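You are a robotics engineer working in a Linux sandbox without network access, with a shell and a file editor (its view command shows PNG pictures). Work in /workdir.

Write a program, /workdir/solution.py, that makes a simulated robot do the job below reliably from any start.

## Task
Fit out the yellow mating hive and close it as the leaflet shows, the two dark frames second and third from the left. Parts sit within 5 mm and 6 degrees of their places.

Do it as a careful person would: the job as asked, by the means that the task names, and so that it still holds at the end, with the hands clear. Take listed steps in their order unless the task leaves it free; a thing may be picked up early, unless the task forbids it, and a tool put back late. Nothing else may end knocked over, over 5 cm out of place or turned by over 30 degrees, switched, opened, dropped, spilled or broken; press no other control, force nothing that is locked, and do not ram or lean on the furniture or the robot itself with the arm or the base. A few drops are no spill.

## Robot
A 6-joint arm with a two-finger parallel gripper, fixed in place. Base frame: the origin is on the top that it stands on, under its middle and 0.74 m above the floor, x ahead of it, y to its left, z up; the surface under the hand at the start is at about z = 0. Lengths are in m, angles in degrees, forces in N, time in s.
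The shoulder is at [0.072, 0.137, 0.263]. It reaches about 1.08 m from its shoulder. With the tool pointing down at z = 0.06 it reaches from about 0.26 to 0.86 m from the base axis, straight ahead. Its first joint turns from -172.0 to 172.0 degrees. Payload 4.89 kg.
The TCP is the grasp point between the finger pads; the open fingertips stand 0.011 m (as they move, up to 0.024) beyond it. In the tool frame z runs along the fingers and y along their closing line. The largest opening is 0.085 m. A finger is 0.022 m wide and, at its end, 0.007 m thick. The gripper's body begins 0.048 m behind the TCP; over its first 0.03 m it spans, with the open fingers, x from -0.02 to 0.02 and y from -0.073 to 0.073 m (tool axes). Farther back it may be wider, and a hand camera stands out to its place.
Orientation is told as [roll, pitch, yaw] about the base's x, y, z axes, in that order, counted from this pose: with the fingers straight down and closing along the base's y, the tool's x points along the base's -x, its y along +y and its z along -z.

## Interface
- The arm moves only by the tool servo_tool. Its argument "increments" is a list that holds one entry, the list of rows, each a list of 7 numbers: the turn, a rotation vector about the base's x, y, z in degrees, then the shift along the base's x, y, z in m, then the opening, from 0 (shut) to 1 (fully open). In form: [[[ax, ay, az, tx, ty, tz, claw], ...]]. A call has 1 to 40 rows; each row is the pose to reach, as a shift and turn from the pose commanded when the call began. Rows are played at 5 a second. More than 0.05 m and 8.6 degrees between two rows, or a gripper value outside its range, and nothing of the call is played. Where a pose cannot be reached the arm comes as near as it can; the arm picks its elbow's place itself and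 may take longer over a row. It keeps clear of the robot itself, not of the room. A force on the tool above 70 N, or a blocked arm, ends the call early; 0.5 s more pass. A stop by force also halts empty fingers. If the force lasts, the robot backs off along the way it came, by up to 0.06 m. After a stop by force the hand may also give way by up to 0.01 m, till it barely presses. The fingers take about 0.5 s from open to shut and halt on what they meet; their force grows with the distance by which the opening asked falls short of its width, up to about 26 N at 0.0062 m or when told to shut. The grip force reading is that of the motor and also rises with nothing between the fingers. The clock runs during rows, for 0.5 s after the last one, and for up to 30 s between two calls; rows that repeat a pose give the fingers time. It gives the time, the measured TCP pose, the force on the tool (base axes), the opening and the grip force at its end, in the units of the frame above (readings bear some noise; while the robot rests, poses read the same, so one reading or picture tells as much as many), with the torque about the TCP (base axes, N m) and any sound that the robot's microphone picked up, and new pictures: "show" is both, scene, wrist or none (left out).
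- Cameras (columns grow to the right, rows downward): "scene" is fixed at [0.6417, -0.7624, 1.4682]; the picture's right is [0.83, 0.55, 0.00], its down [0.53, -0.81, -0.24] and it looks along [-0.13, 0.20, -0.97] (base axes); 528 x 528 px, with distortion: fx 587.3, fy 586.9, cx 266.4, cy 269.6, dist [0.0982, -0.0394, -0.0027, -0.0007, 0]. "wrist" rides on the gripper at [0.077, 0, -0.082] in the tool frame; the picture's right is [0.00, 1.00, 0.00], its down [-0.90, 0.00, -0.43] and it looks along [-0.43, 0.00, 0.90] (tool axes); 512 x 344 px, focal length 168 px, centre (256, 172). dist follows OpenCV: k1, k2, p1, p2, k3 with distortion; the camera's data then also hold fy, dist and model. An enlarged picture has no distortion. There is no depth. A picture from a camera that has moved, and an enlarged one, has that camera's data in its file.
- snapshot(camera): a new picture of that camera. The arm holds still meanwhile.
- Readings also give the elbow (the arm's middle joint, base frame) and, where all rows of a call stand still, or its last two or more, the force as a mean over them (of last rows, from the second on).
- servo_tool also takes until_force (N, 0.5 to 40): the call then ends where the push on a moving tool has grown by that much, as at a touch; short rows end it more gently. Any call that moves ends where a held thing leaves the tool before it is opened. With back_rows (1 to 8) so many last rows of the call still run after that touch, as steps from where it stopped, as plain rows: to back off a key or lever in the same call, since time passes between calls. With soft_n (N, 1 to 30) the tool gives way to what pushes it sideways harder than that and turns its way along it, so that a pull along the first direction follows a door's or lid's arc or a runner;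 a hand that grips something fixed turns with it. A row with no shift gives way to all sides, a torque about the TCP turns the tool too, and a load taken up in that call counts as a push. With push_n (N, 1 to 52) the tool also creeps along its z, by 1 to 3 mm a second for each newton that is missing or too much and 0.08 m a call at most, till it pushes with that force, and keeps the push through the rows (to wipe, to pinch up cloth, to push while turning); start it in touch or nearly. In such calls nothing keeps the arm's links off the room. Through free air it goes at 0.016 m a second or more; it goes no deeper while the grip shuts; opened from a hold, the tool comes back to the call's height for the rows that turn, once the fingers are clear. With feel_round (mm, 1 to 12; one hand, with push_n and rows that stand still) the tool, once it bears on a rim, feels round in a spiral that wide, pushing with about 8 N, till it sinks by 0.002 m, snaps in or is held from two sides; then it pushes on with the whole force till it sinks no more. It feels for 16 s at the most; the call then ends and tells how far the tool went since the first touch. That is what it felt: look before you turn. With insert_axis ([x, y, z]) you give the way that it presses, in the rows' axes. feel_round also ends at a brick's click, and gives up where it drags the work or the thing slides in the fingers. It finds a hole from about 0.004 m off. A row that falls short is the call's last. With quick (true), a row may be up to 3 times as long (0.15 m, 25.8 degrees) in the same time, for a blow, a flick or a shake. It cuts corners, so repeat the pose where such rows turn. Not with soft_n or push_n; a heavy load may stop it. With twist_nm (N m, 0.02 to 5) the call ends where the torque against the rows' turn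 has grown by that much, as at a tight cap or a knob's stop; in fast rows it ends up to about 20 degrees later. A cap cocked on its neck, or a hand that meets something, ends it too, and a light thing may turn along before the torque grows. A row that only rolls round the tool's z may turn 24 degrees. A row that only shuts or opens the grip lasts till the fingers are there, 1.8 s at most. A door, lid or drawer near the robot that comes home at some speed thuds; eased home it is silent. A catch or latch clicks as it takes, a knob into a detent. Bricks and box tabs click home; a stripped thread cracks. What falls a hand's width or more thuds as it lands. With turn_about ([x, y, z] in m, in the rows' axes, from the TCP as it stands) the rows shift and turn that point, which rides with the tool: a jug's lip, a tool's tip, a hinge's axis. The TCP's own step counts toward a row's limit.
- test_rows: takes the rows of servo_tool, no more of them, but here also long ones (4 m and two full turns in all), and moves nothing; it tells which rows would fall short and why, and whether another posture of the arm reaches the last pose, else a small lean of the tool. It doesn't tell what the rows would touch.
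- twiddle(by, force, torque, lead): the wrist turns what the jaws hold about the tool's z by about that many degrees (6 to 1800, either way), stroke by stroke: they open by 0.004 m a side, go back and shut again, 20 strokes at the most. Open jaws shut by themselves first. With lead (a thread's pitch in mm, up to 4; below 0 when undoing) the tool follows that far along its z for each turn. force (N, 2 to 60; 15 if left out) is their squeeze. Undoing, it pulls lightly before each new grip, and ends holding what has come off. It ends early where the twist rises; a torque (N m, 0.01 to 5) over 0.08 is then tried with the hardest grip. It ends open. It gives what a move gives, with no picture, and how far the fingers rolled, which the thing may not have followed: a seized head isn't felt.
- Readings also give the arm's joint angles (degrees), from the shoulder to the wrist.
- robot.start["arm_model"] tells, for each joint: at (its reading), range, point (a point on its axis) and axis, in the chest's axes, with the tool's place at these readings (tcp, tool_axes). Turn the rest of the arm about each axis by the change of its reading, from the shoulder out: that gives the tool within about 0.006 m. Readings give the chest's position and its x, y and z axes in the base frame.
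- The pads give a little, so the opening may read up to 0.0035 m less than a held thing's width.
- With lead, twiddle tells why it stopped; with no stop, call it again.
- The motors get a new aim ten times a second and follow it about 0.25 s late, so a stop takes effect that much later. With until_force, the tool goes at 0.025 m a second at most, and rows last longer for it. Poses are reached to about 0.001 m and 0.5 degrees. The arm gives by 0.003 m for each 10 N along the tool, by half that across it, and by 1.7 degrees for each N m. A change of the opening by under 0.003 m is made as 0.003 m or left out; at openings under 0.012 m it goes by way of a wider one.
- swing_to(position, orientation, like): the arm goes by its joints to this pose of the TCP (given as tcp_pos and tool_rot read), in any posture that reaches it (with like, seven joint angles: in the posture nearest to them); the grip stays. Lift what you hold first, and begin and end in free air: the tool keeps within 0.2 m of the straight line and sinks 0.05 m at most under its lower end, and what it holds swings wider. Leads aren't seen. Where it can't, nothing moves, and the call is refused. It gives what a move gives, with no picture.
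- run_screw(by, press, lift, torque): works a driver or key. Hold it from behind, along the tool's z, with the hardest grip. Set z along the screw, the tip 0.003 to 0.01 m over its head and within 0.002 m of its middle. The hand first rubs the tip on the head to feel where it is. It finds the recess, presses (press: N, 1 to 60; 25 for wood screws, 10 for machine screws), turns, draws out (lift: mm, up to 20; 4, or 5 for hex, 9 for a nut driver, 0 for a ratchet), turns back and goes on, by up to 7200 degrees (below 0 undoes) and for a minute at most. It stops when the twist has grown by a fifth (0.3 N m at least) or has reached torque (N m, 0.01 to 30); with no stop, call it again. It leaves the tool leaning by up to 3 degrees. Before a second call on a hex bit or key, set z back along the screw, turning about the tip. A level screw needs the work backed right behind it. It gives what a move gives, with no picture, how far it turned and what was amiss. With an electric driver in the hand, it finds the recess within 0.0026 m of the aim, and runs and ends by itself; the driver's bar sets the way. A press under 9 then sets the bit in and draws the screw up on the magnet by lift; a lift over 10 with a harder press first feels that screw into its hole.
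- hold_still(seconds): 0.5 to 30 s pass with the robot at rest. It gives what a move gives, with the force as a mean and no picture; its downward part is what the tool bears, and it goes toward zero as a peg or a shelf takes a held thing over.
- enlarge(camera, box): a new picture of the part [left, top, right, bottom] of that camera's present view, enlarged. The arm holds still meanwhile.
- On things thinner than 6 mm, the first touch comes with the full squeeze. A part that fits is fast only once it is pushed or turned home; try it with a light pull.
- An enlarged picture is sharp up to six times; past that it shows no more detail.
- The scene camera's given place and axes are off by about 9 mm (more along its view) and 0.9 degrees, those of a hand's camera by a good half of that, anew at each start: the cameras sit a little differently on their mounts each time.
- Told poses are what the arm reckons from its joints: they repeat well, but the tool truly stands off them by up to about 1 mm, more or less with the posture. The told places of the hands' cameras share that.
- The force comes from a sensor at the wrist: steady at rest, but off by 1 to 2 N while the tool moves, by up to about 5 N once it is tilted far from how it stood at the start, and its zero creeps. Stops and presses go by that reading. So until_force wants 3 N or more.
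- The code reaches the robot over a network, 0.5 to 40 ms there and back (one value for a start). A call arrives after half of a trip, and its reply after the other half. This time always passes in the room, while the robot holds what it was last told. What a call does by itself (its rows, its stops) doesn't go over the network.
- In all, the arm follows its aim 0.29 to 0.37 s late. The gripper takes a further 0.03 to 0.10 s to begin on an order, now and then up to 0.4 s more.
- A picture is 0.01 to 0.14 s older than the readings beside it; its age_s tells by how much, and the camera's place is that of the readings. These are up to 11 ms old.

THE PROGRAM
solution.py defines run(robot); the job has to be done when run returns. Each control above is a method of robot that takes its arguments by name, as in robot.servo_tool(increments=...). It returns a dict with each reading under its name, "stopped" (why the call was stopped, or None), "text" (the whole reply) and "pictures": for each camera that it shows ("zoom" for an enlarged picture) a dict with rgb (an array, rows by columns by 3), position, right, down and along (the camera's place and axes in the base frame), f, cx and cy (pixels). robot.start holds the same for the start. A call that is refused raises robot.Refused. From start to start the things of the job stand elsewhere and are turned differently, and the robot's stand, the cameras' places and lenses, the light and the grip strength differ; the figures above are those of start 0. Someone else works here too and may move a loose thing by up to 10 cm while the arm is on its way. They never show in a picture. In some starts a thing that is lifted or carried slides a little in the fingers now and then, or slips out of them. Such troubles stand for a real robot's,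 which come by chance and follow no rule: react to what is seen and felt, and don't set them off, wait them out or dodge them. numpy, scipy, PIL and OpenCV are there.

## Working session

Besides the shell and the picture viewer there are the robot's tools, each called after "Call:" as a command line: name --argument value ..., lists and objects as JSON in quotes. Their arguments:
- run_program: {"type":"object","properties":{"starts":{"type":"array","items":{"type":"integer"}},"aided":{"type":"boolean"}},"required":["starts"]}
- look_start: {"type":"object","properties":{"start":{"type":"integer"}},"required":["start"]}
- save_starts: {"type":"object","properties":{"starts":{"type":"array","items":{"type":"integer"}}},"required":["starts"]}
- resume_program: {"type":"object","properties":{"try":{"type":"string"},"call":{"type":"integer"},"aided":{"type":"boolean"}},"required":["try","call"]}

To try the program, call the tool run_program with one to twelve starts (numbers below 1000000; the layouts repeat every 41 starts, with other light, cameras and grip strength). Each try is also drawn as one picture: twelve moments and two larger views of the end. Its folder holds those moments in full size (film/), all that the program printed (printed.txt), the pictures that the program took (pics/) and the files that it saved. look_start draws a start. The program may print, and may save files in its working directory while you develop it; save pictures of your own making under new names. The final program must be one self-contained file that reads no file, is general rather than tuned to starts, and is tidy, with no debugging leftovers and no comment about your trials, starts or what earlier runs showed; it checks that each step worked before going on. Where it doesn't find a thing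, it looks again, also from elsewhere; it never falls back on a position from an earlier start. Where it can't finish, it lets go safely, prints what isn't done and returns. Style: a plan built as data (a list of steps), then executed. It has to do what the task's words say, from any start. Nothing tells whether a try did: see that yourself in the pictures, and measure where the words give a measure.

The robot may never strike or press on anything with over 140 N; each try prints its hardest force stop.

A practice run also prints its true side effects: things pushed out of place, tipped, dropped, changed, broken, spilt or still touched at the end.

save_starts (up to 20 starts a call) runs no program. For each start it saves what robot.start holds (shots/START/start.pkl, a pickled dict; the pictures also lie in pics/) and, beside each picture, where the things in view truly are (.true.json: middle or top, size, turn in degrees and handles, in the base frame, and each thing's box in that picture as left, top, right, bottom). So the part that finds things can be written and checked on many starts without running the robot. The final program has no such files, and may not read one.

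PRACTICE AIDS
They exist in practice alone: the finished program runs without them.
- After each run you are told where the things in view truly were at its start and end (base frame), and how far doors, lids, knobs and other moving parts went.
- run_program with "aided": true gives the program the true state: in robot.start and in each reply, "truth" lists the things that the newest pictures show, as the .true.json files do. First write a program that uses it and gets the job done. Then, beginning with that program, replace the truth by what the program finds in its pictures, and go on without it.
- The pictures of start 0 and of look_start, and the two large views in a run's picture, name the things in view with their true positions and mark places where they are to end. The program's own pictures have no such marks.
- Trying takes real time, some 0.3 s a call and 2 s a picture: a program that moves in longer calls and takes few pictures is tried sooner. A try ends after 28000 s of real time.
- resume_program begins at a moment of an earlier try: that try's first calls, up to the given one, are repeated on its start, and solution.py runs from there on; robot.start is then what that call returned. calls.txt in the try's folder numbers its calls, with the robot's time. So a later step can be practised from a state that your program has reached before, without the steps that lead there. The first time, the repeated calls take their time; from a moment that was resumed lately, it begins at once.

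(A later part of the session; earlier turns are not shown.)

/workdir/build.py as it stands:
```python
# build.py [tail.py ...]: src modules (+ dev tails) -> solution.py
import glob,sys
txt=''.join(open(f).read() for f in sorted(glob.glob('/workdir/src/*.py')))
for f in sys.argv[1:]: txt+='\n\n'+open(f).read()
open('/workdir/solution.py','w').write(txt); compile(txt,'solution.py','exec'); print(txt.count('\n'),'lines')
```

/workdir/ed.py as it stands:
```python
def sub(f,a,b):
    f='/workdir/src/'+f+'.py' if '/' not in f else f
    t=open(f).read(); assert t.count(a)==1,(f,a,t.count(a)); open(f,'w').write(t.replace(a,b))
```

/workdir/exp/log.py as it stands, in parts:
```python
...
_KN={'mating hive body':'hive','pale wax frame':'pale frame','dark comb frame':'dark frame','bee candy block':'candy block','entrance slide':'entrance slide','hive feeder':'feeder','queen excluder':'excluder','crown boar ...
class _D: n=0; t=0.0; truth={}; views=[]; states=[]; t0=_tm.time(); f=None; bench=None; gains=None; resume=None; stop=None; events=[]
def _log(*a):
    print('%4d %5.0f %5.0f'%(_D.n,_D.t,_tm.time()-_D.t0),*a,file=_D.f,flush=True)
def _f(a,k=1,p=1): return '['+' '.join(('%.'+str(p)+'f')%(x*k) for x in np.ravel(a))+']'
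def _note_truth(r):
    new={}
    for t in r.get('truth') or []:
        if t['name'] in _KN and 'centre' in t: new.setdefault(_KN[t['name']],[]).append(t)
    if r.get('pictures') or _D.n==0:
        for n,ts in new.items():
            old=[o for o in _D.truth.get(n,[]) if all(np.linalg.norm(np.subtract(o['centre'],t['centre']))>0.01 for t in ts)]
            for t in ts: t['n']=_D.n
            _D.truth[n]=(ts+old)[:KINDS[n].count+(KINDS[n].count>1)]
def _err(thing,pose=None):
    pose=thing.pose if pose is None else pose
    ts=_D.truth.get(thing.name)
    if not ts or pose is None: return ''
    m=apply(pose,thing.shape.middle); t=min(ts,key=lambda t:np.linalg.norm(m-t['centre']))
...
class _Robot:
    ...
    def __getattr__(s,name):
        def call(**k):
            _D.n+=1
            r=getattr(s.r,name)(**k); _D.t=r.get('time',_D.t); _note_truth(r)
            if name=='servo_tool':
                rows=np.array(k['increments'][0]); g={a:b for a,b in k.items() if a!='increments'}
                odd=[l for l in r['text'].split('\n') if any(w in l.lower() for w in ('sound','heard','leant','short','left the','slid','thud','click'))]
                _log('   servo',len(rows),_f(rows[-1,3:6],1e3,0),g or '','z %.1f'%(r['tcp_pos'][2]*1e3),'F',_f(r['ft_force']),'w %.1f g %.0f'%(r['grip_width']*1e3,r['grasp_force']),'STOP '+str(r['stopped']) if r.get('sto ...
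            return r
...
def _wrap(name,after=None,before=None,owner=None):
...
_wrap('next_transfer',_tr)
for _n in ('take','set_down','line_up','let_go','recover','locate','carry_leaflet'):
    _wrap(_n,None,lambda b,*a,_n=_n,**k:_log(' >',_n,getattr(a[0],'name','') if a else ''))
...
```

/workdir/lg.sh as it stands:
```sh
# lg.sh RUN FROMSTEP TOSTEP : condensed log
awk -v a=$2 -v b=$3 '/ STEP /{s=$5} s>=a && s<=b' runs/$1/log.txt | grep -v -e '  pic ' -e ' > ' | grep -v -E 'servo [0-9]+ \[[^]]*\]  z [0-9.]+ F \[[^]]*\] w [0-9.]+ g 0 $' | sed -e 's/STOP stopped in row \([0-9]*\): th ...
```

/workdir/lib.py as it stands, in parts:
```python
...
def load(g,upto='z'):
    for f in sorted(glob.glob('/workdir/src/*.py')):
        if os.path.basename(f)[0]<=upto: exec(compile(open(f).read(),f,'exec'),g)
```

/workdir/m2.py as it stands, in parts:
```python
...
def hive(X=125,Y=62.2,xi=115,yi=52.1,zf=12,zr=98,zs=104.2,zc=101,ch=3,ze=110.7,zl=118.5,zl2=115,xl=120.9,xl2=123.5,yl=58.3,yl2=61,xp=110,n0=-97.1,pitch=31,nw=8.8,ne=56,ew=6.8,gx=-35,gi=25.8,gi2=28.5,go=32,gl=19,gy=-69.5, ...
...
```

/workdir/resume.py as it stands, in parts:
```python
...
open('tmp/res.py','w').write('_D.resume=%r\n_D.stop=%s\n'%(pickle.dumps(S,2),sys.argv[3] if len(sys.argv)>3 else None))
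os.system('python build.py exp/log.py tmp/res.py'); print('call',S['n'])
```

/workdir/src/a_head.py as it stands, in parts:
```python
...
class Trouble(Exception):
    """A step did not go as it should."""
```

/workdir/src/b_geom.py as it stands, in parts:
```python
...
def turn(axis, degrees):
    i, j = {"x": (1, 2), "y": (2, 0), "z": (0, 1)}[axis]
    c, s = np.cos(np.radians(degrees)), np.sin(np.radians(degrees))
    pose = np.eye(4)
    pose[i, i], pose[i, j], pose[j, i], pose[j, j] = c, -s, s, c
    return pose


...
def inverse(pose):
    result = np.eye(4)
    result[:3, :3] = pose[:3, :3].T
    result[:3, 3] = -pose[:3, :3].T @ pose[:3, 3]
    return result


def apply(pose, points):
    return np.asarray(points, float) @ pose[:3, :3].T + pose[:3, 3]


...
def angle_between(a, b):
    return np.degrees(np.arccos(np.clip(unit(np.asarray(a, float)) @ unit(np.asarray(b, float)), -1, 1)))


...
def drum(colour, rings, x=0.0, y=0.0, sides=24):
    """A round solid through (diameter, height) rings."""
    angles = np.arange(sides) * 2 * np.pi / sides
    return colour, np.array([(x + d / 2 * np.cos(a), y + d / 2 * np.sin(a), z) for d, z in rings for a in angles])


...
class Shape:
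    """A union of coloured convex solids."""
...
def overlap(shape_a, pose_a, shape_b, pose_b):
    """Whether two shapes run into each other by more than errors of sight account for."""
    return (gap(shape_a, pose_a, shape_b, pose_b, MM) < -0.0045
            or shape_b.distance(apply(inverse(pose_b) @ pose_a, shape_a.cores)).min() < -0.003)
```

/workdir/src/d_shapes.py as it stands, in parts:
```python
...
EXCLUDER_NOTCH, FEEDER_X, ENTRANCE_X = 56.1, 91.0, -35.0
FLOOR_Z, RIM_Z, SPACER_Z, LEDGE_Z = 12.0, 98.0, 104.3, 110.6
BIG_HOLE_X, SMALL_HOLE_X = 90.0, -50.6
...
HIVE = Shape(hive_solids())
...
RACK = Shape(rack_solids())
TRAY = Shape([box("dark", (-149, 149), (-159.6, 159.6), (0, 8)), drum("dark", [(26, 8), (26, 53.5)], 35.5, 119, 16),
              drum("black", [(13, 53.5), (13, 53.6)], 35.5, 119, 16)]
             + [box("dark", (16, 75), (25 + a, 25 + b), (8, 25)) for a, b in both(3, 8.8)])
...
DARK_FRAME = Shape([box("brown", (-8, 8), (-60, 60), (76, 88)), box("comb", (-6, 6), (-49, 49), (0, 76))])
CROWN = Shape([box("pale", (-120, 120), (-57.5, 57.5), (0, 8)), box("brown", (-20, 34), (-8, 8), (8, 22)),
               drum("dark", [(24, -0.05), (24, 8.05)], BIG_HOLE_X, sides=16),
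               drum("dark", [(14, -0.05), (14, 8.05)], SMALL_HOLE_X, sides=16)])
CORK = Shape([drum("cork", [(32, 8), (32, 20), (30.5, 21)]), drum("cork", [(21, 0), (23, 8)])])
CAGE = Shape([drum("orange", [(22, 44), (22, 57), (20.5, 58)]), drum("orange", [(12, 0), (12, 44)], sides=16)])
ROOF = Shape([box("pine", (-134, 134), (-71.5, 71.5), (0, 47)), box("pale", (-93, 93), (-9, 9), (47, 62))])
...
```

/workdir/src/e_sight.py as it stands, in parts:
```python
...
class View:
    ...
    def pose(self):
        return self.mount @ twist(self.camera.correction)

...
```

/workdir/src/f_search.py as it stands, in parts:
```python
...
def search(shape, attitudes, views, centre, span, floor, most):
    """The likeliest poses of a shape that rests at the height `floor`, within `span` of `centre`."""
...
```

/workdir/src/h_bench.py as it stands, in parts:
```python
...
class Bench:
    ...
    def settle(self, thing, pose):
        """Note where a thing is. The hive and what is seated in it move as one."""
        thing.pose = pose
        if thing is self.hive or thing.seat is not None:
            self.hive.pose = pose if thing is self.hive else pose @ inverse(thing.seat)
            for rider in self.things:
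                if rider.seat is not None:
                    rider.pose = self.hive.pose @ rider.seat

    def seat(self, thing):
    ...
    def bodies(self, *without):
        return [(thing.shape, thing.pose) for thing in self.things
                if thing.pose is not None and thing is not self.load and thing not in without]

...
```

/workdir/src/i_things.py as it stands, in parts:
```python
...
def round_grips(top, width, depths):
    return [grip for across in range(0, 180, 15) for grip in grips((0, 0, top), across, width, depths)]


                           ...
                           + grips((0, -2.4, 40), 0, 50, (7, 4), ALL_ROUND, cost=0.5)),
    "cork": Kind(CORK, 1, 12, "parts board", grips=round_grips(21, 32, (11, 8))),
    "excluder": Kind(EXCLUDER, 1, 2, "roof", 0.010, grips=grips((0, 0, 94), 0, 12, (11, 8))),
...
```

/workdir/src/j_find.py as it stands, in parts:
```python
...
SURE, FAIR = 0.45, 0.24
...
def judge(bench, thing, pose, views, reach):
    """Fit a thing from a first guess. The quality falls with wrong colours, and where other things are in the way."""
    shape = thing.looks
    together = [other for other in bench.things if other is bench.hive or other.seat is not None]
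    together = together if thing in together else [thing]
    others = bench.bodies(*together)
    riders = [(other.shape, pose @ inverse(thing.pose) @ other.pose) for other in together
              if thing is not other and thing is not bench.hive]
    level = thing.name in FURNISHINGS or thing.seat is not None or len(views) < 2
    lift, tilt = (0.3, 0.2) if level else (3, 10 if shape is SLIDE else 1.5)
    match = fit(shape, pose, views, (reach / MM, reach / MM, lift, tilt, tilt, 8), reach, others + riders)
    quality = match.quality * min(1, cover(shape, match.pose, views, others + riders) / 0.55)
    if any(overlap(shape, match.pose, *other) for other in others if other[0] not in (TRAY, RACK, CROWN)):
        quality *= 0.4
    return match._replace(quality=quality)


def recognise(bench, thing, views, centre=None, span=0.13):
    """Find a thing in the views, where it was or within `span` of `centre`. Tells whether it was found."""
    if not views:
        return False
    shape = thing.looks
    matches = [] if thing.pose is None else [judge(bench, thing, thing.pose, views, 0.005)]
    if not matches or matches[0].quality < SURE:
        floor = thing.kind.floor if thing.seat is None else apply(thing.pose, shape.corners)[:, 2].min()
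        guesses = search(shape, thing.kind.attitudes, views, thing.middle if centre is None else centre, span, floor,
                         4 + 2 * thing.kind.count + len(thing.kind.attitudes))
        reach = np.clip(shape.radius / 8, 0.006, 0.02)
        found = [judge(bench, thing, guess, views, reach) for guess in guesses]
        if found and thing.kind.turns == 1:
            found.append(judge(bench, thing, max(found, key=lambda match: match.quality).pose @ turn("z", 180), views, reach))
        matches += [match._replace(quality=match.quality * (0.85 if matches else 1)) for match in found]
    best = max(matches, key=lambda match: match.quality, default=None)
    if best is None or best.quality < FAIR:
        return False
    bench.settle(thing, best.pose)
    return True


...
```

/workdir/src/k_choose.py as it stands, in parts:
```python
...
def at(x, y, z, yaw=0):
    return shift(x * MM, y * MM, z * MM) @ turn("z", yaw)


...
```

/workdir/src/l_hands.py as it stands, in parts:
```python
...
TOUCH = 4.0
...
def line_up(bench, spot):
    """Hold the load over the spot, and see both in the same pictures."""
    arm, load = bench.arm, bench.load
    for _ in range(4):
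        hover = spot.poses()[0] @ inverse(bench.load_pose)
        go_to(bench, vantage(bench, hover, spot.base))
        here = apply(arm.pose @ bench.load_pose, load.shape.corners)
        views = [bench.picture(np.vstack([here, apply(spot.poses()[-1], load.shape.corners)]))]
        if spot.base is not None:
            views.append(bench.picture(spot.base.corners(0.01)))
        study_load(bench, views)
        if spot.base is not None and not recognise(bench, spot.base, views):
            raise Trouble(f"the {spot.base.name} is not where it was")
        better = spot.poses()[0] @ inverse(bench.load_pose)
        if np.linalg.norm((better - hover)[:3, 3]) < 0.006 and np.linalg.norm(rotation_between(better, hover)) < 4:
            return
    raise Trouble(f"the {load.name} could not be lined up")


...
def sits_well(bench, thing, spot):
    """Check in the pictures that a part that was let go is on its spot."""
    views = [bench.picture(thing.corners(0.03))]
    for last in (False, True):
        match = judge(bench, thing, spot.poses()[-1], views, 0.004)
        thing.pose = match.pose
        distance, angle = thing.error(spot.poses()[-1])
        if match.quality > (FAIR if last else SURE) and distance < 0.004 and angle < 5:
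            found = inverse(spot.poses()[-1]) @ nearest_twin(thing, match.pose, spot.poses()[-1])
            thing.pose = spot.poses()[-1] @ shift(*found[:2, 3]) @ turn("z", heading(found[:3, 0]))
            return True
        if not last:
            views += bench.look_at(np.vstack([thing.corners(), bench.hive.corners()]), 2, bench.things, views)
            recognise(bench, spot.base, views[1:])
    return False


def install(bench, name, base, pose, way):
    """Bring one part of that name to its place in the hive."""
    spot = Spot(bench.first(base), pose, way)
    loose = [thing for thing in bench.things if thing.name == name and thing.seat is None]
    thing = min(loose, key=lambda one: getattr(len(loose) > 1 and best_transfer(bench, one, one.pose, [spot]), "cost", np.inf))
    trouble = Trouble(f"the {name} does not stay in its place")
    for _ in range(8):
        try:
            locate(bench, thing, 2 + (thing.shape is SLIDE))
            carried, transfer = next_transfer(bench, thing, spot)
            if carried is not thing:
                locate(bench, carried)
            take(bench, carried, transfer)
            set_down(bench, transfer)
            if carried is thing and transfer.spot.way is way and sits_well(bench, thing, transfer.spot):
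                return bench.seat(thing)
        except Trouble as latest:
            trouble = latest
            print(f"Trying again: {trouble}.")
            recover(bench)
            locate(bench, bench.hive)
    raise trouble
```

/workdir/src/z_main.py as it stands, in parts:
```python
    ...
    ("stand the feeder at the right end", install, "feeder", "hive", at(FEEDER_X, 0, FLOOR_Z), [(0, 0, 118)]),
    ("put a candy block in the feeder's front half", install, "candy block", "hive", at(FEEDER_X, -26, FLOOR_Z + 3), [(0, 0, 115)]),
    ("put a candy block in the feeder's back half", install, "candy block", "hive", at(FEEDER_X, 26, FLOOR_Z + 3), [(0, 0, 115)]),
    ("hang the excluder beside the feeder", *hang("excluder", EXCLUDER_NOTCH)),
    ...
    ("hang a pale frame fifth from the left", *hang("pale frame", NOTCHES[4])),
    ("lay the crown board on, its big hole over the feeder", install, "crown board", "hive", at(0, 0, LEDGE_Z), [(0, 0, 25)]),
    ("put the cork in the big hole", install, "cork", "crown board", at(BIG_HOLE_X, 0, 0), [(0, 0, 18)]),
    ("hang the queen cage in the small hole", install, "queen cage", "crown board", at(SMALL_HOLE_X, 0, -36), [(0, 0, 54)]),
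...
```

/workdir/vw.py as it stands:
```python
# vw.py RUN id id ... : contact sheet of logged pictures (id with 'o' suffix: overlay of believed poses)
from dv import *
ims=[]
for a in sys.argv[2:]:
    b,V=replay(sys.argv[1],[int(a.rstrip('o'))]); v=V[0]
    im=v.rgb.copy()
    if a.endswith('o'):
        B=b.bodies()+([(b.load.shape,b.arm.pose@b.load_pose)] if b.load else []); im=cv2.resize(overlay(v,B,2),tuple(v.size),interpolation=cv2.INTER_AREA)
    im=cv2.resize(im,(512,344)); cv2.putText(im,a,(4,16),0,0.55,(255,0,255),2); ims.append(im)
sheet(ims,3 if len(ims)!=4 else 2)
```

```bash
cd /workdir && python - <<'E'
from ed import sub
sub('d_shapes','CORK = Shape([drum("cork", [(32, 8), (32, 20), (30.5, 21)]), drum("cork", [(21, 0), (23, 8)])])','CORK = Shape([drum("cork", [(32, 6), (32, 19.5), (29.5, 21)]), drum("cork", [(21, 0), (22, 6)])])')
sub('d_shapes','[(22, 44), (22, 57), (20.5, 58)]','[(22, 44), (22, 56.5), (19, 58)]')
sub('i_things','round_grips(21, 32, (11, 8))','round_grips(21, 32, (13, 10, 7))')
sub('z_main','at(BIG_HOLE_X, 0, 0)','at(BIG_HOLE_X, 0, 2)')
sub('z_main','at(0, 0, LEDGE_Z)','at(0, 0, LEDGE_Z + 0.7)')
sub('z_main','at(FEEDER_X, -26, FLOOR_Z + 3)','at(FEEDER_X, -26, FLOOR_Z + 4)')
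sub('z_main','at(FEEDER_X, 26, FLOOR_Z + 3)','at(FEEDER_X, 26, FLOOR_Z + 4)')
sub('h_bench','''        """Note where a thing is. The hive and what is seated in it move as one."""
        thing.pose = pose
        if thing is self.hive or thing.seat is not None:
            self.hive.pose = pose if thing is self.hive else pose @ inverse(thing.seat)
            for rider in self.things:
                if rider.seat is not None:
                    rider.pose = self.hive.pose @ rider.seat
''','''        """Note where a thing is. What is seated in the hive moves with it."""
        thing.pose = pose
        for rider in self.things:
            if thing is self.hive and rider.seat is not None:
                rider.pose = pose @ rider.seat
''')
sub('j_find','''    if any(overlap(shape, match.pose, *other) for other in others if other[0] not in (TRAY, RACK, CROWN)):
''','''    if thing not in riders and thing is not bench.hive and any(
            overlap(shape, match.pose, *other) for other in others if other[0] not in (TRAY, RACK, CROWN)):
''')
sub('j_find','''    together = [other for other in bench.things if other is bench.hive or other.seat is not None]
    together = together if thing in together else [thing]
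    others = bench.bodies(*together)
    riders = [(other.shape, pose @ inverse(thing.pose) @ other.pose) for other in together if other is not thing]
'''.replace('for other in together if other is not thing]','''for other in together
              if thing is not other and thing is not bench.hive]'''),'''    riders = [other for other in bench.things if other.seat is not None]
    others = bench.bodies(thing, *riders * (thing is bench.hive))
''')
t=open('src/j_find.py').read().replace('others + riders','others'); open('src/j_find.py','w').write(t)
sub('j_find','''    if not matches or matches[0].quality < SURE:
        floor = thing.kind.floor if thing.seat is None else apply(thing.pose, shape.corners)[:, 2].min()
        guesses = search(shape, thing.kind.attitudes, views, thing.middle if centre is None else centre, span, floor,
                         4 + 2 * thing.kind.count + len(thing.kind.attitudes))
        reach = np.clip(shape.radius / 8, 0.006, 0.02)
        found = [judge(bench, thing, guess, views, reach) for guess in guesses]
        if found and thing.kind.turns == 1:
            found.append(judge(bench, thing, max(found, key=lambda match: match.quality).pose @ turn("z", 180), views, reach))
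''','''    if not matches or matches[0].quality < thing.kind.sure:
        guesses = search(shape, thing.kind.attitudes, views, thing.middle if centre is None else centre, span,
                         thing.kind.floor, 4 + 2 * thing.kind.count + len(thing.kind.attitudes))
        if thing.looks.parts[-1] is not thing.shape.parts[-1] and thing is bench.hive:
            guesses = [guess for guess in guesses if angle_between(guess[:3, 0], thing.pose[:3, 0]) < 90]
        reach = np.clip(shape.radius / 8, 0.006, 0.02)
        found = [judge(bench, thing, guess, views, reach) for guess in guesses]
        if found and thing.kind.turns == 1 and thing.looks is thing.shape:
            found.append(judge(bench, thing, max(found, key=lambda match: match.quality).pose @ turn("z", 180), views, reach))
''')
sub('j_find','thing.looks.parts[-1] is not thing.shape.parts[-1] and thing is bench.hive','thing is bench.hive and thing.looks is not HIVE')
sub('j_find','thing.kind.turns == 1 and thing.looks is thing.shape','thing.kind.turns == 1 and (thing is not bench.hive or thing.looks is HIVE)')
sub('j_find','thing.kind.sure','(0.3 if thing.shape in (HIVE, DARK_FRAME) and (thing.looks is not HIVE) else SURE)')
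sub('l_hands','''        if spot.base is not None and not recognise(bench, spot.base, views):
            raise Trouble(f"the {spot.base.name} is not where it was")
''','''        if spot.base is not None:
            if not recognise(bench, bench.hive, views):
                raise Trouble("the hive is not where it was")
            if spot.base is not bench.hive:
                spot.base.pose = judge(bench, spot.base, spot.base.pose, views, 0.002).pose
''')
sub('l_hands','recognise(bench, spot.base, views[1:])','recognise(bench, bench.hive, views[1:])')
sub('l_hands','match.quality > (FAIR if last else SURE)','match.quality > (FAIR if last else 0.35)')
sub('l_hands','for _ in range(8):','for _ in range(5):')
t=open('exp/log.py').read()
t=t.replace("            for t in ts: t['n']=_D.n\n","""            for t in ts:
                t['n']=_D.n; b=_D.bench
                if b and _D.truth.get(n) and not (b.load and b.load.name==n):
                    o=min(_D.truth[n],key=lambda o:np.linalg.norm(np.subtract(o['centre'],t['centre']))); d=np.subtract(t['centre'],o['centre'])
                    if np.linalg.norm(d)>0.004 and _D.last!=n: _log(' MOVED',n,_f(d,1e3,0),'yaw',o.get('yaw'),t.get('yaw'),'tilt',t.get('tilt'),'since',o['n'])
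""").replace("events=[]","last=None").replace("for _n in ('take',","_wrap('take',None,lambda b,t,*a:setattr(_D,'last',t.name))\nfor _n in ('take',")
t=t.replace("            _D.n+=1\n","            _D.n+=1\n            if _tm.time()-_D.t0>_D.cap: raise RuntimeError('dev time cap')\n").replace("last=None","last=None; cap=1700")
t=t.replace("if any(w in l.lower() for w in ('sound','heard','leant','short','left the','slid','thud','click'))]","if not l.startswith('stopped') and any(w in l.lower() for w in ('sound','heard','leant','short','left the','slid','thud','click'))]")
open('exp/log.py','w').write(t)
E
cat > ev.sh <<'E'
# ev.sh RUN...: the events of runs
for r in "$@"; do echo "== $r"; grep -E 'MOVED|TROUBLE|heard|leant|short|False|REST|left the|STOP [^s]|above 70|blocked' runs/$r/log.txt | sed -e 's/  */ /g' -e 's/STOP stopped in row \([0-9]*\): the force on the tool changed.*got/TOUCH\1/' -e 's/; the commanded pose is now the measured one//'| cut -c1-170 | head -${N:-14}; grep -E ' load ' runs/$r/log.txt | awk '{for(i=1;i<=NF;i++) if($i=="moved"){x=$(i+1);sub(/\[/,"",x);z=$(i+3);sub(/\]/,"",z); if(x*x+z*z>9) print}}' | sed 's/  */ /g' | cut -c1-170; done
E
python build.py exp/log.py
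```

```text
1655 lines
```

Call:
run_program --starts '[13,0]' --aided true

```text
start 13: the program ran to its end; ended at 298 s after 106 calls; force stops 0; side effects: none; picture: runs/015_start13/film.png
truly, at the start (base frame, m): mating hive body middle [0.691, -0.029, 0.059], turned 137.0 degrees; pale wax frame middle [0.278, -0.258, 0.06], turned 46.0 degrees; dark comb frame middle [0.402, -0.128, 0.06], turned 46.0 degrees; dark comb frame middle [0.309, -0.226, 0.06], turned 46.0 degrees; pale wax frame middle [0.371, -0.161, 0.06], turned 46.0 degrees; pale wax frame middle [0.433, -0.096, 0.06], turned 46.0 degrees; bee candy block middle [0.767, 0.273, 0.053], turned 45.0 degrees; bee candy block middle [0.714, 0.263, 0.053], turned 35.0 degrees; entrance slide middle [0.86, 0.283, 0.014], turned -45.0 degrees; hive feeder middle [0.787, 0.166, 0.056], turned -144.0 degrees; queen excluder middle [0.34, -0.193, 0.057], turned 46.0 degrees; crown board middle [0.998, 0.199, 0.019], turned 35.0 degrees; queen cage middle [0.831, 0.231, 0.037], turned 88.0 degrees; feed hole cork middle [0.882, 0.405, 0.019], turned 90.0 degrees; hive roof middle [0.547, -0.247, 0.039], turned 55.0 degrees; frame board middle [0.42, -0.239, 0.049], turned 46.0 degrees
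truly, at the end (base frame, m): mating hive body middle [0.691, -0.029, 0.059], turned 137.0 degrees; pale wax frame middle [0.278, -0.258, 0.06], turned 46.0 degrees; dark comb frame middle [0.402, -0.128, 0.06], turned 46.0 degrees; dark comb frame middle [0.309, -0.226, 0.06], turned 46.0 degrees; pale wax frame middle [0.371, -0.161, 0.06], turned 46.0 degrees; pale wax frame middle [0.433, -0.096, 0.06], turned 46.0 degrees; bee candy block middle [0.767, 0.273, 0.053], turned 45.0 degrees; bee candy block middle [0.714, 0.263, 0.053], turned 35.0 degrees; entrance slide middle [0.86, 0.283, 0.014], turned -45.0 degrees; hive feeder middle [0.787, 0.166, 0.056], turned -144.0 degrees; queen excluder middle [0.34, -0.193, 0.057], turned 46.0 degrees; crown board middle [0.998, 0.199, 0.019], turned 35.0 degrees; queen cage middle [0.831, 0.231, 0.037], turned 88.0 degrees; feed hole cork middle [0.882, 0.405, 0.019], turned 90.0 degrees; hive roof middle [0.547, -0.247, 0.039], turned 55.0 degrees
Trying again: no way was found to take the entrance slide.
Trying again: no way was found to take the entrance slide.
Trying again: no way was found to take the entrance slide.
Trying again: no way was found to take the entrance slide.
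Trying again: no way was found to take the entrance slide.
Stopped: no way was found to take the entrance slide. Not done: put the entrance slide in its guides; stand the feeder at the right end; put a candy block in the feeder's front half; put a candy block in the feeder's back half; hang the excluder beside the feeder; hang a dark frame second from the left; hang a dark frame third from the left; hang a pale frame first from the left; hang a pale frame fourth from the left; hang a pale frame fifth from the left; lay the crown board on, its big hole over the feeder; put the cork in the big hole; hang the queen cage in the small hole; put the roof on.
calls 106 pics 47 robot s 298 real s 324

start 0: the program ran to its end; ended at 546 s after 229 calls; force stops 0; side effects: none; picture: runs/015_start0/film.png
truly, at the start (base frame, m): mating hive body middle [0.46, -0.33, 0.059], turned 0.0 degrees; pale wax frame middle [0.035, -0.322, 0.06], turned -5.0 degrees; dark comb frame middle [0.215, -0.337, 0.06], turned -5.0 degrees; dark comb frame middle [0.08, -0.326, 0.06], turned -5.0 degrees; pale wax frame middle [0.17, -0.334, 0.06], turned -5.0 degrees; pale wax frame middle [0.26, -0.341, 0.06], turned -5.0 degrees; bee candy block middle [0.842, -0.551, 0.053], turned 50.0 degrees; bee candy block middle [0.85, -0.267, 0.053], turned 89.0 degrees; entrance slide middle [0.859, -0.48, 0.014], turned 33.0 degrees; hive feeder middle [0.665, -0.348, 0.056], turned -157.0 degrees; queen excluder middle [0.125, -0.33, 0.057], turned -5.0 degrees; crown board middle [0.643, -0.524, 0.019], turned -161.0 degrees; queen cage middle [0.745, -0.295, 0.037], turned 34.0 degrees; feed hole cork middle [0.915, -0.357, 0.019], turned 179.0 degrees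; hive roof middle [0.132, -0.506, 0.039], turned -5.0 degrees; mating hive leaflet middle [0.421, 0.024, 0.133], turned -12.0 degrees
truly, at the end (base frame, m): mating hive body middle [0.462, -0.33, 0.059], turned 0.0 degrees; pale wax frame middle [0.025, -0.379, 0.06], turned -2.0 degrees; dark comb frame middle [0.204, -0.386, 0.06], turned -2.0 degrees; dark comb frame middle [0.07, -0.381, 0.06], turned -2.0 degrees; pale wax frame middle [0.159, -0.384, 0.06], turned -2.0 degrees; pale wax frame middle [0.249, -0.388, 0.06], turned -2.0 degrees; bee candy block middle [0.553, -0.283, 0.063], turned -1.0 degrees; bee candy block middle [0.55, -0.337, 0.063], turned -3.0 degrees; entrance slide middle [0.427, -0.389, 0.038], turned 0.0 degrees; hive feeder middle [0.553, -0.311, 0.062], turned 178.0 degrees; queen excluder middle [0.149, -0.338, 0.105], turned -2.0 degrees; crown board middle [0.643, -0.524, 0.019], turned -161.0 degrees; queen cage middle [0.745, -0.295, 0.037], turned 34.0 degrees; feed hole cork middle [0.915, -0.357, 0.019], turned 179.0 degrees; hive roof middle [0.13, -0.558, 0.039], turned -2.0 degrees
Trying again: the candy block did not come up.
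Trying again: the excluder would not go into its place.
Stopped: the excluder would not go into its place. Not done: hang the excluder beside the feeder; hang a dark frame second from the left; hang a dark frame third from the left; hang a pale frame first from the left; hang a pale frame fourth from the left; hang a pale frame fifth from the left; lay the crown board on, its big hole over the feeder; put the cork in the big hole; hang the queen cage in the small hole; put the roof on.
calls 229 pics 83 robot s 546 real s 617
```

```bash
cd /workdir && bash lg.sh 015_start0 0 3 | cut -c1-150 | grep -v 'recognise.*True q .0.[4-9]'; bash ev.sh 015_start0; bash lg.sh 015_start0 7 7 | head -40 | cut -c1-170
```

```text
 0 0 0 STEP 0 find the hive and its parts
 17 28 26 recognise hive [0, 1, 2, 3, 4, 5, 6, 7] True q [0.22 0.30 0.22 0.05] [455 -326 60] err[-4.7 3.6 0.8] dyaw -0.5 tilt 0.2/0.0 4s
 17 28 27 calibrate [7.2 -0.2 4.8] [-0.28 -0.10 0.23] err[-0.3 1.0 0.9] dyaw -0.0 tilt 0.2/0.0
 17 28 28 recognise basin [0, 1, 2, 3, 4, 5, 6, 7] True q [0.34 0.16 0.15 0.13] [896 67 49] 2s
 17 28 30 recognise leaflet [0, 1, 2, 3, 4, 5, 6, 7] False q [0.18 0.23 0.20 0.17] None 1s
 17 28 47 recognise frame rack [0, 1, 2, 3, 4, 5, 6, 7] False q [0.12 0.15 0.15 0.14] None 2s
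 17 28 49 recognise frame rack [0, 1, 2, 3, 4, 5, 6, 7] True q [0.19 0.31 0.26 0.19] [766 -427 49] 2s
 33 81 86 recognise leaflet [0, 1, 2, 3, 4, 5, 6, 7, 8, 9, 10, 11, 12, 13, 14, 15] True q [0.20 0.25 0.17 0.15] [430 52 131] err(old)[8.7 28.2 -1.8] d
 33 81 86 STEP 1 make room for the arm
 33 81 86 STEP 2 take stock
 40 103 102 MOVED leaflet [24 -7 0] yaw -12.0 -13.0 tilt 0 since 35
 42 107 110 recognise hive [16, 17, 18, 19] True q [0.30 0.30 0.23 0.23] [461 -329 59] err[0.8 0.8 0.5] dyaw -0.4 tilt 0.3/0.0 5s
 42 107 112 calibrate [10.1 1.9 5.4] [-0.16 -0.25 0.16] err[0.8 0.9 0.9] dyaw 0.0 tilt 0.3/0.0
 55 139 138 recognise frame rack [23, 24, 25] False q [0.21 0.12 0.09 0.07] [766 -427 49] 1s
 55 139 139 recognise frame rack [23, 24, 25] False q [0.04 0.16 0.12 0.11] None 1s
 55 139 140 recognise frame rack [23, 24, 25] False q [0.08 0.16 0.14 0.12] None 1s
 55 139 144 recognise pale frame [23, 24, 25] True q [0.18 0.34 0.25 0.23] [36 -321 59] err[0.5 0.9 -0.9] dyaw 0.3 tilt 0.5/0.0 1s
 55 139 145 recognise dark frame [23, 24, 25] True q [0.35 0.39 0.14 0.12] [215 -337 58] err[0.3 0.1 -1.5] dyaw -0.1 tilt 0.1/0.0 1s
 55 139 146 recognise dark frame [23, 24, 25] True q [0.35 0.15 0.14 0.12] [81 -325 59] err[0.8 0.6 -1.5] dyaw 0.3 tilt 0.4/0.0 1s
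 55 139 146 STEP 3 put the entrance slide in its guides
 61 163 164 transfer entrance slide to hive REST cost 6.2 lean 6,60 width 50.0 open 74.0 rise 30 drop 9 grip [-0.0 9.9 47.1] 0s
 65 177 177 servo 17 [4 -6 -65] u4.0 z 45.9 F [0.3 0.2 0.5] w 73.9 g 0 
 66 179 179 servo 3 [0 0 0] z 46.5 F [0.6 -0.1 0.7] w 50.0 g 26 
 67 181 181 servo 8 [0 0 30] u12 z 75.8 F [0.3 -0.1 -0.8] w 50.0 g 26 
 68 189 192 servo 35 [-258 136 133] z 209.1 F [1.9 0.3 -1.6] w 50.0 g 26 
 69 193 197 servo 18 [-69 67 -44] z 164.5 F [3.2 1.5 -1.3] w 50.0 g 26 
 70 193 198 MOVED leaflet [4 1 0] yaw -13.0 -14.0 tilt 0 since 40
 71 193 198 load entrance slide [30, 31] q [0.78] moved [1.9 1.7 5.1] [-0.1 3.8 -0.2] err[1.2 1.0 -0.3] dyaw 0.2 tilt 4.2/4.0
 72 199 205 servo 26 [-1 0 -35] u4.0 z 129.4 F [3.3 1.3 -1.3] w 50.0 g 26 
 73 201 208 servo 7 [-0 1 -6] u4.0 z 123.0 F [3.1 1.0 -1.1] w 50.0 g 26 
 75 206 212 servo 14 [-0 -54 36] u8 z 158.9 F [2.9 1.3 -1.7] w 56.1 g 0 
 81 218 222 transfer entrance slide to hive final cost 1.2 lean 6,10 width 15.0 open 29.0 rise 60 drop 0 grip [0.0 -21.8 64.4] 0s
 84 225 228 servo 17 [1 -7 -65] u4.0 z 136.4 F [0.1 -0.1 0.4] w 28.8 g 0 
 85 226 230 servo 3 [0 0 0] z 136.5 F [0.4 -0.2 0.7] w 16.0 g 26 
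 86 230 235 servo 15 [0 0 60] u12 z 196.2 F [0.2 0.1 -0.5] w 16.0 g 26 
 87 239 247 servo 40 [-99 -94 318] z 514.3 F [0.5 0.3 0.0] w 16.0 g 26 
 88 245 255 servo 27 [-6 -65 -389] z 125.6 F [0.2 -0.2 -0.2] w 16.0 g 26 
 90 245 257 load entrance slide [36, 37] q [0.43 0.47] moved [0.4 1.1 2.8] [0.1 -0.8 0.0] err[1.0 1.1 -0.5] dyaw 0.2 tilt 1.2/1.0
 91 251 264 servo 24 [-1 8 -40] u4.0 z 85.5 F [0.5 0.1 0.2] w 16.0 g 25 
 92 253 267 servo 9 [-0 0 -9] u4.0 z 80.4 F [0.8 0.3 0.7] w 16.0 g 26 TOUCH7
 94 258 271 servo 15 [-0 -13 64] u8 z 144.3 F [0.7 0.1 -0.7] w 21.2 g 0 
 95 258 272 sits_well entrance slide True q [0.74] off [1.8] 0.1 err[1.6 -0.3 -0.1] dyaw 0.1 tilt 0.3/3.0
== 015_start0
 17 28 30 recognise leaflet [0, 1, 2, 3, 4, 5, 6, 7] False q [0.18 0.23 0.20 0.17] None 1s
 17 28 47 recognise frame rack [0, 1, 2, 3, 4, 5, 6, 7] False q [0.12 0.15 0.15 0.14] None 2s
 40 103 102 MOVED leaflet [24 -7 0] yaw -12.0 -13.0 tilt 0 since 35
 55 139 138 recognise frame rack [23, 24, 25] False q [0.21 0.12 0.09 0.07] [766 -427 49] 1s
 55 139 139 recognise frame rack [23, 24, 25] False q [0.04 0.16 0.12 0.11] None 1s
 55 139 140 recognise frame rack [23, 24, 25] False q [0.08 0.16 0.14 0.12] None 1s
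 61 163 164 transfer entrance slide to hive REST cost 6.2 lean 6,60 width 50.0 open 74.0 rise 30 drop 9 grip [-0.0 9.9 47.1] 0s
 70 193 198 MOVED leaflet [4 1 0] yaw -13.0 -14.0 tilt 0 since 40
 141 367 394 servo 8 [0 0 30] {'until_force': 12} z 133.9 F [-0.2 -0.4 -0.4] w 0.0 g 21 STOP stopped in row 6: the held thing left the tool
 141 367 394 TROUBLE the candy block did not come up
 176 455 492 MOVED pale frame [-10 -57 0] yaw -5.0 -2.0 tilt 0 since 170
 176 455 492 MOVED pale frame [-11 -50 0] yaw -5.0 -2.0 tilt 0 since 170
 176 455 492 MOVED pale frame [-11 -47 0] yaw -5.0 -2.0 tilt 0 since 170
 176 455 492 MOVED dark frame [-11 -49 0] yaw -5.0 -2.0 tilt 0 since 170
 71 193 198 load entrance slide [30, 31] q [0.78] moved [1.9 1.7 5.1] [-0.1 3.8 -0.2] err[1.2 1.0 -0.3] dyaw 0.2 tilt 4.2/4.0
 177 455 492 load excluder [65, 66] q [0.83] moved [-3.1 0.7 2.4] [0.6 -3.1 -0.5] err[0.8 -2.0 -3.9] dyaw 0.7 tilt 2.9/1.0
 164 423 457 STEP 7 hang the excluder beside the feeder
 168 431 463 recognise excluder [62, 63] True q [0.59] [125 -329 56] err[0.4 1.0 -1.3] dyaw 0.1 tilt 0.6/0.0 0s
 168 431 464 transfer excluder to hive final cost 1.9 lean 12,12 width 12.0 open 26.0 rise 30 drop 4 grip [0.0 -2.9 107.5] 0s
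 170 436 467 recognise excluder [64] True q [0.72] [126 -329 56] err[0.9 1.2 -1.3] dyaw 0.1 tilt 0.6/0.0 0s
 171 440 470 servo 16 [1 14 -64] u4.0 z 116.0 F [0.4 -0.3 0.2] w 26.5 g 0 
 172 441 473 servo 3 [0 0 0] z 116.2 F [-0.4 -0.5 1.2] w 12.0 g 26 
 173 444 476 servo 8 [0 0 30] u12 z 146.4 F [0.7 0.0 -0.5] w 12.0 g 26 
 174 452 488 servo 40 [379 8 230] z 377.0 F [0.5 -0.1 0.4] w 12.0 g 26 
 175 455 491 servo 8 [13 10 -152] z 224.5 F [0.6 -0.4 0.2] w 12.0 g 26 
 176 455 492 MOVED pale frame [-10 -57 0] yaw -5.0 -2.0 tilt 0 since 170
 176 455 492 MOVED pale frame [-11 -50 0] yaw -5.0 -2.0 tilt 0 since 170
 176 455 492 MOVED pale frame [-11 -47 0] yaw -5.0 -2.0 tilt 0 since 170
 176 455 492 MOVED dark frame [-11 -49 0] yaw -5.0 -2.0 tilt 0 since 170
 176 455 492 MOVED dark frame [-10 -55 0] yaw -5.0 -2.0 tilt 0 since 170
 176 455 492 MOVED roof [-2 -52 0] yaw -5.0 -2.0 tilt 0 since 170
 177 455 492 load excluder [65, 66] q [0.83] moved [-3.1 0.7 2.4] [0.6 -3.1 -0.5] err[0.8 -2.0 -3.9] dyaw 0.7 tilt 2.9/1.0
 177 455 493 recognise hive [65, 66] True q [0.55] [463 -329 60] err[1.1 1.0 1.0] dyaw -0.1 tilt 0.1/0.0 0s
 178 460 499 servo 40 [-0 -1 -77] u4.0 z 203.0 F [0.9 -1.1 1.1] w 12.0 g 26 TOUCH20
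 179 462 501 servo 6 [-0 -0 25] z 227.5 F [0.7 -0.5 -0.6] w 12.0 g 26 
 180 463 503 servo 4 [0 0 0] z 227.3 F [0.8 -0.6 -0.8] w 12.0 g 25 
 182 463 504 load excluder [67, 68] q [0.81] moved [-1.1 0.1 1.1] [0.1 -1.6 -0.2] err[0.3 -2.3 -5.3] dyaw 1.0 tilt 1.4/4.0
 182 463 505 recognise hive [67, 68] True q [0.52] [463 -329 60] err[1.4 0.7 1.1] dyaw -0.1 tilt 0.0/0.0 0s
 183 468 511 servo 40 [0 -1 -85] u4.0 z 201.4 F [0.9 -0.5 1.1] w 12.0 g 26 TOUCH17
 184 469 513 servo 6 [-0 -0 27] z 229.3 F [1.2 0.2 -1.0] w 12.0 g 26 
 185 471 515 servo 4 [-0 -0 -1] z 229.1 F [1.0 0.0 -0.9] w 12.0 g 26 
 187 471 516 load excluder [69, 70] q [0.75] moved [-0.3 -0.1 0.3] [-0.2 -0.2 -0.1] err[0.2 -2.5 -5.8] dyaw 1.0 tilt 0.1/5.0
 187 471 516 recognise hive [69, 70] True q [0.51] [463 -329 60] err[1.2 0.9 1.2] dyaw -0.1 tilt 0.1/0.0 0s
 188 475 521 servo 40 [1 0 -94] u4.0 z 201.7 F [0.8 -0.5 0.4] w 12.0 g 26 TOUCH15
 189 477 523 servo 6 [0 0 28] z 228.8 F [0.5 -0.4 -0.4] w 12.0 g 25 
 190 478 525 servo 4 [-2 -0 0] z 229.6 F [1.1 -0.5 -0.7] w 12.0 g 26 
 192 478 526 load excluder [71, 72] q [0.74] moved [0.1 0.1 0.2] [-0.1 -0.0 -0.0] err[0.4 -2.5 -6.5] dyaw 1.0 tilt 0.3/5.0
 192 478 526 recognise hive [71, 72] True q [0.52] [463 -329 60] err[1.1 1.0 1.1] dyaw -0.1 tilt 0.2/0.0 0s
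 193 482 531 servo 40 [-1 0 -94] u4.0 z 201.4 F [1.0 -0.4 0.8] w 12.0 g 26 TOUCH15
 194 484 534 servo 6 [-0 0 28] z 229.5 F [0.9 -0.4 -0.6] w 12.0 g 26 
 195 486 536 servo 4 [1 0 -0] z 229.3 F [0.8 -0.3 -0.9] w 12.0 g 26 
 197 486 537 load excluder [73, 74] q [0.70] moved [0.7 0.3 -0.5] [-0.7 0.7 -0.1] err[1.1 -2.1 -6.2] dyaw 0.9 tilt 1.0/5.0
 197 486 537 recognise hive [73, 74] True q [0.51] [463 -329 60] err[1.0 0.9 1.1] dyaw -0.1 tilt 0.2/0.0 0s
 198 490 543 servo 40 [1 1 -90] u4.0 z 201.7 F [0.7 -0.3 0.5] w 12.0 g 26 TOUCH16
 199 492 546 servo 6 [-0 1 27] z 229.1 F [0.6 -0.5 -1.0] w 12.0 g 26 
 200 494 547 servo 4 [0 -1 -0] z 228.8 F [0.7 -0.2 -0.3] w 12.0 g 26 
```

View /workdir/runs/015_start0/film.png

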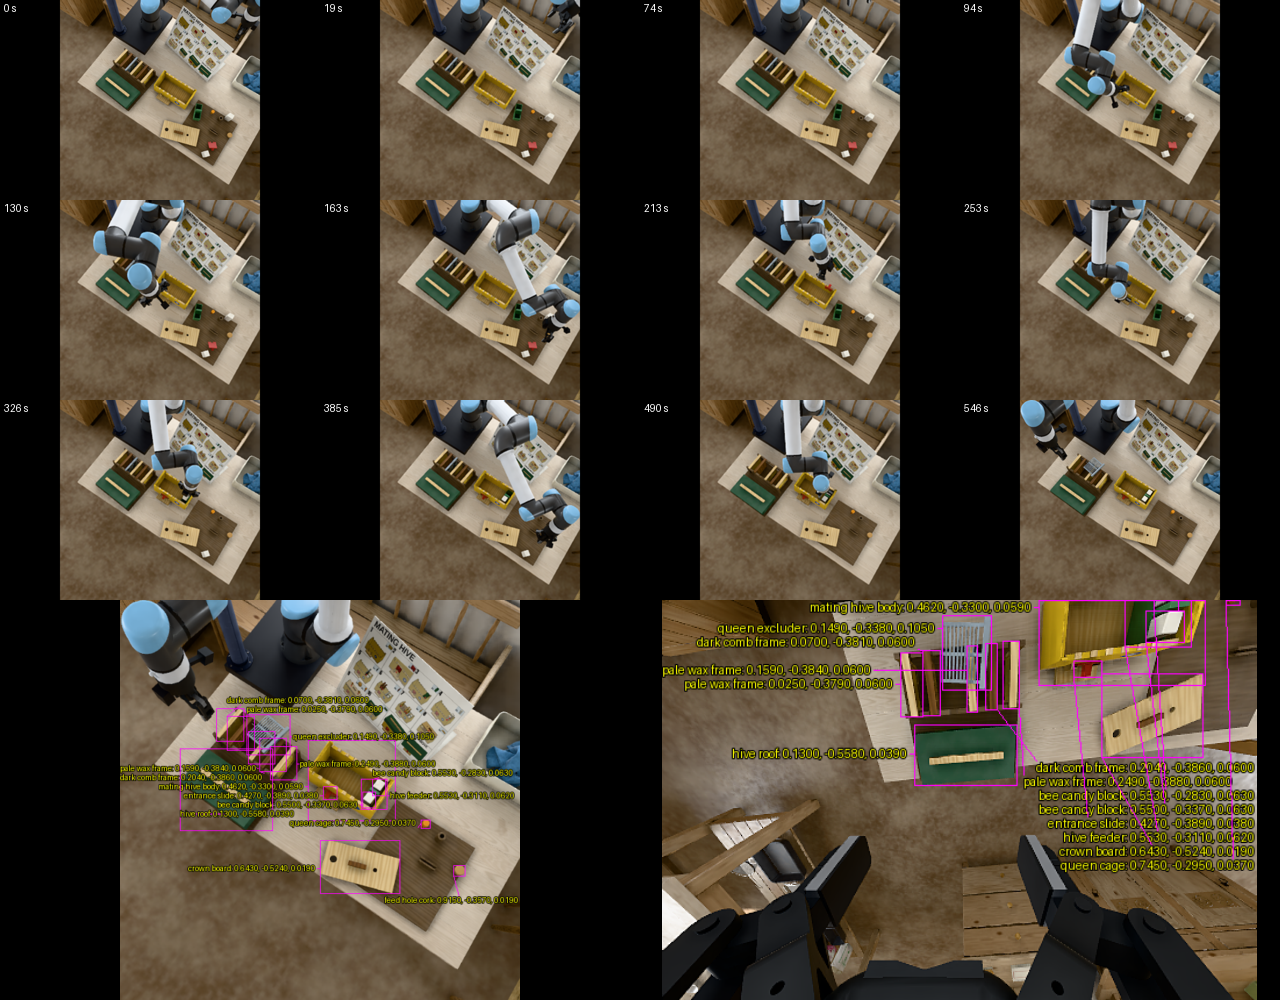

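```bash
cd /workdir && python vw.py 015_start0 0 1 2 3 4 5 6 7 16 23 24 25; ls -la --time-style=full-iso runs/015_start*/printed.txt runs/015_start*/pics/00[01]* | cut -c30-
```

```text
78 1970-01-01 00:00:00.000000000 +0000 runs/015_start0/pics/000_scene.json
34 1970-01-01 00:00:00.000000000 +0000 runs/015_start0/pics/000_scene.png
93 1970-01-01 00:00:00.000000000 +0000 runs/015_start0/pics/000_wrist.json
13 1970-01-01 00:00:00.000000000 +0000 runs/015_start0/pics/000_wrist.png
79 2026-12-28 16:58:39.837246274 +0000 runs/015_start0/printed.txt
78 1970-01-01 00:00:00.000000000 +0000 runs/015_start13/pics/000_scene.json
92 1970-01-01 00:00:00.000000000 +0000 runs/015_start13/pics/000_scene.png
96 1970-01-01 00:00:00.000000000 +0000 runs/015_start13/pics/000_wrist.json
31 1970-01-01 00:00:00.000000000 +0000 runs/015_start13/pics/000_wrist.png
38 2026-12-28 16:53:47.405643577 +0000 runs/015_start13/printed.txt
```

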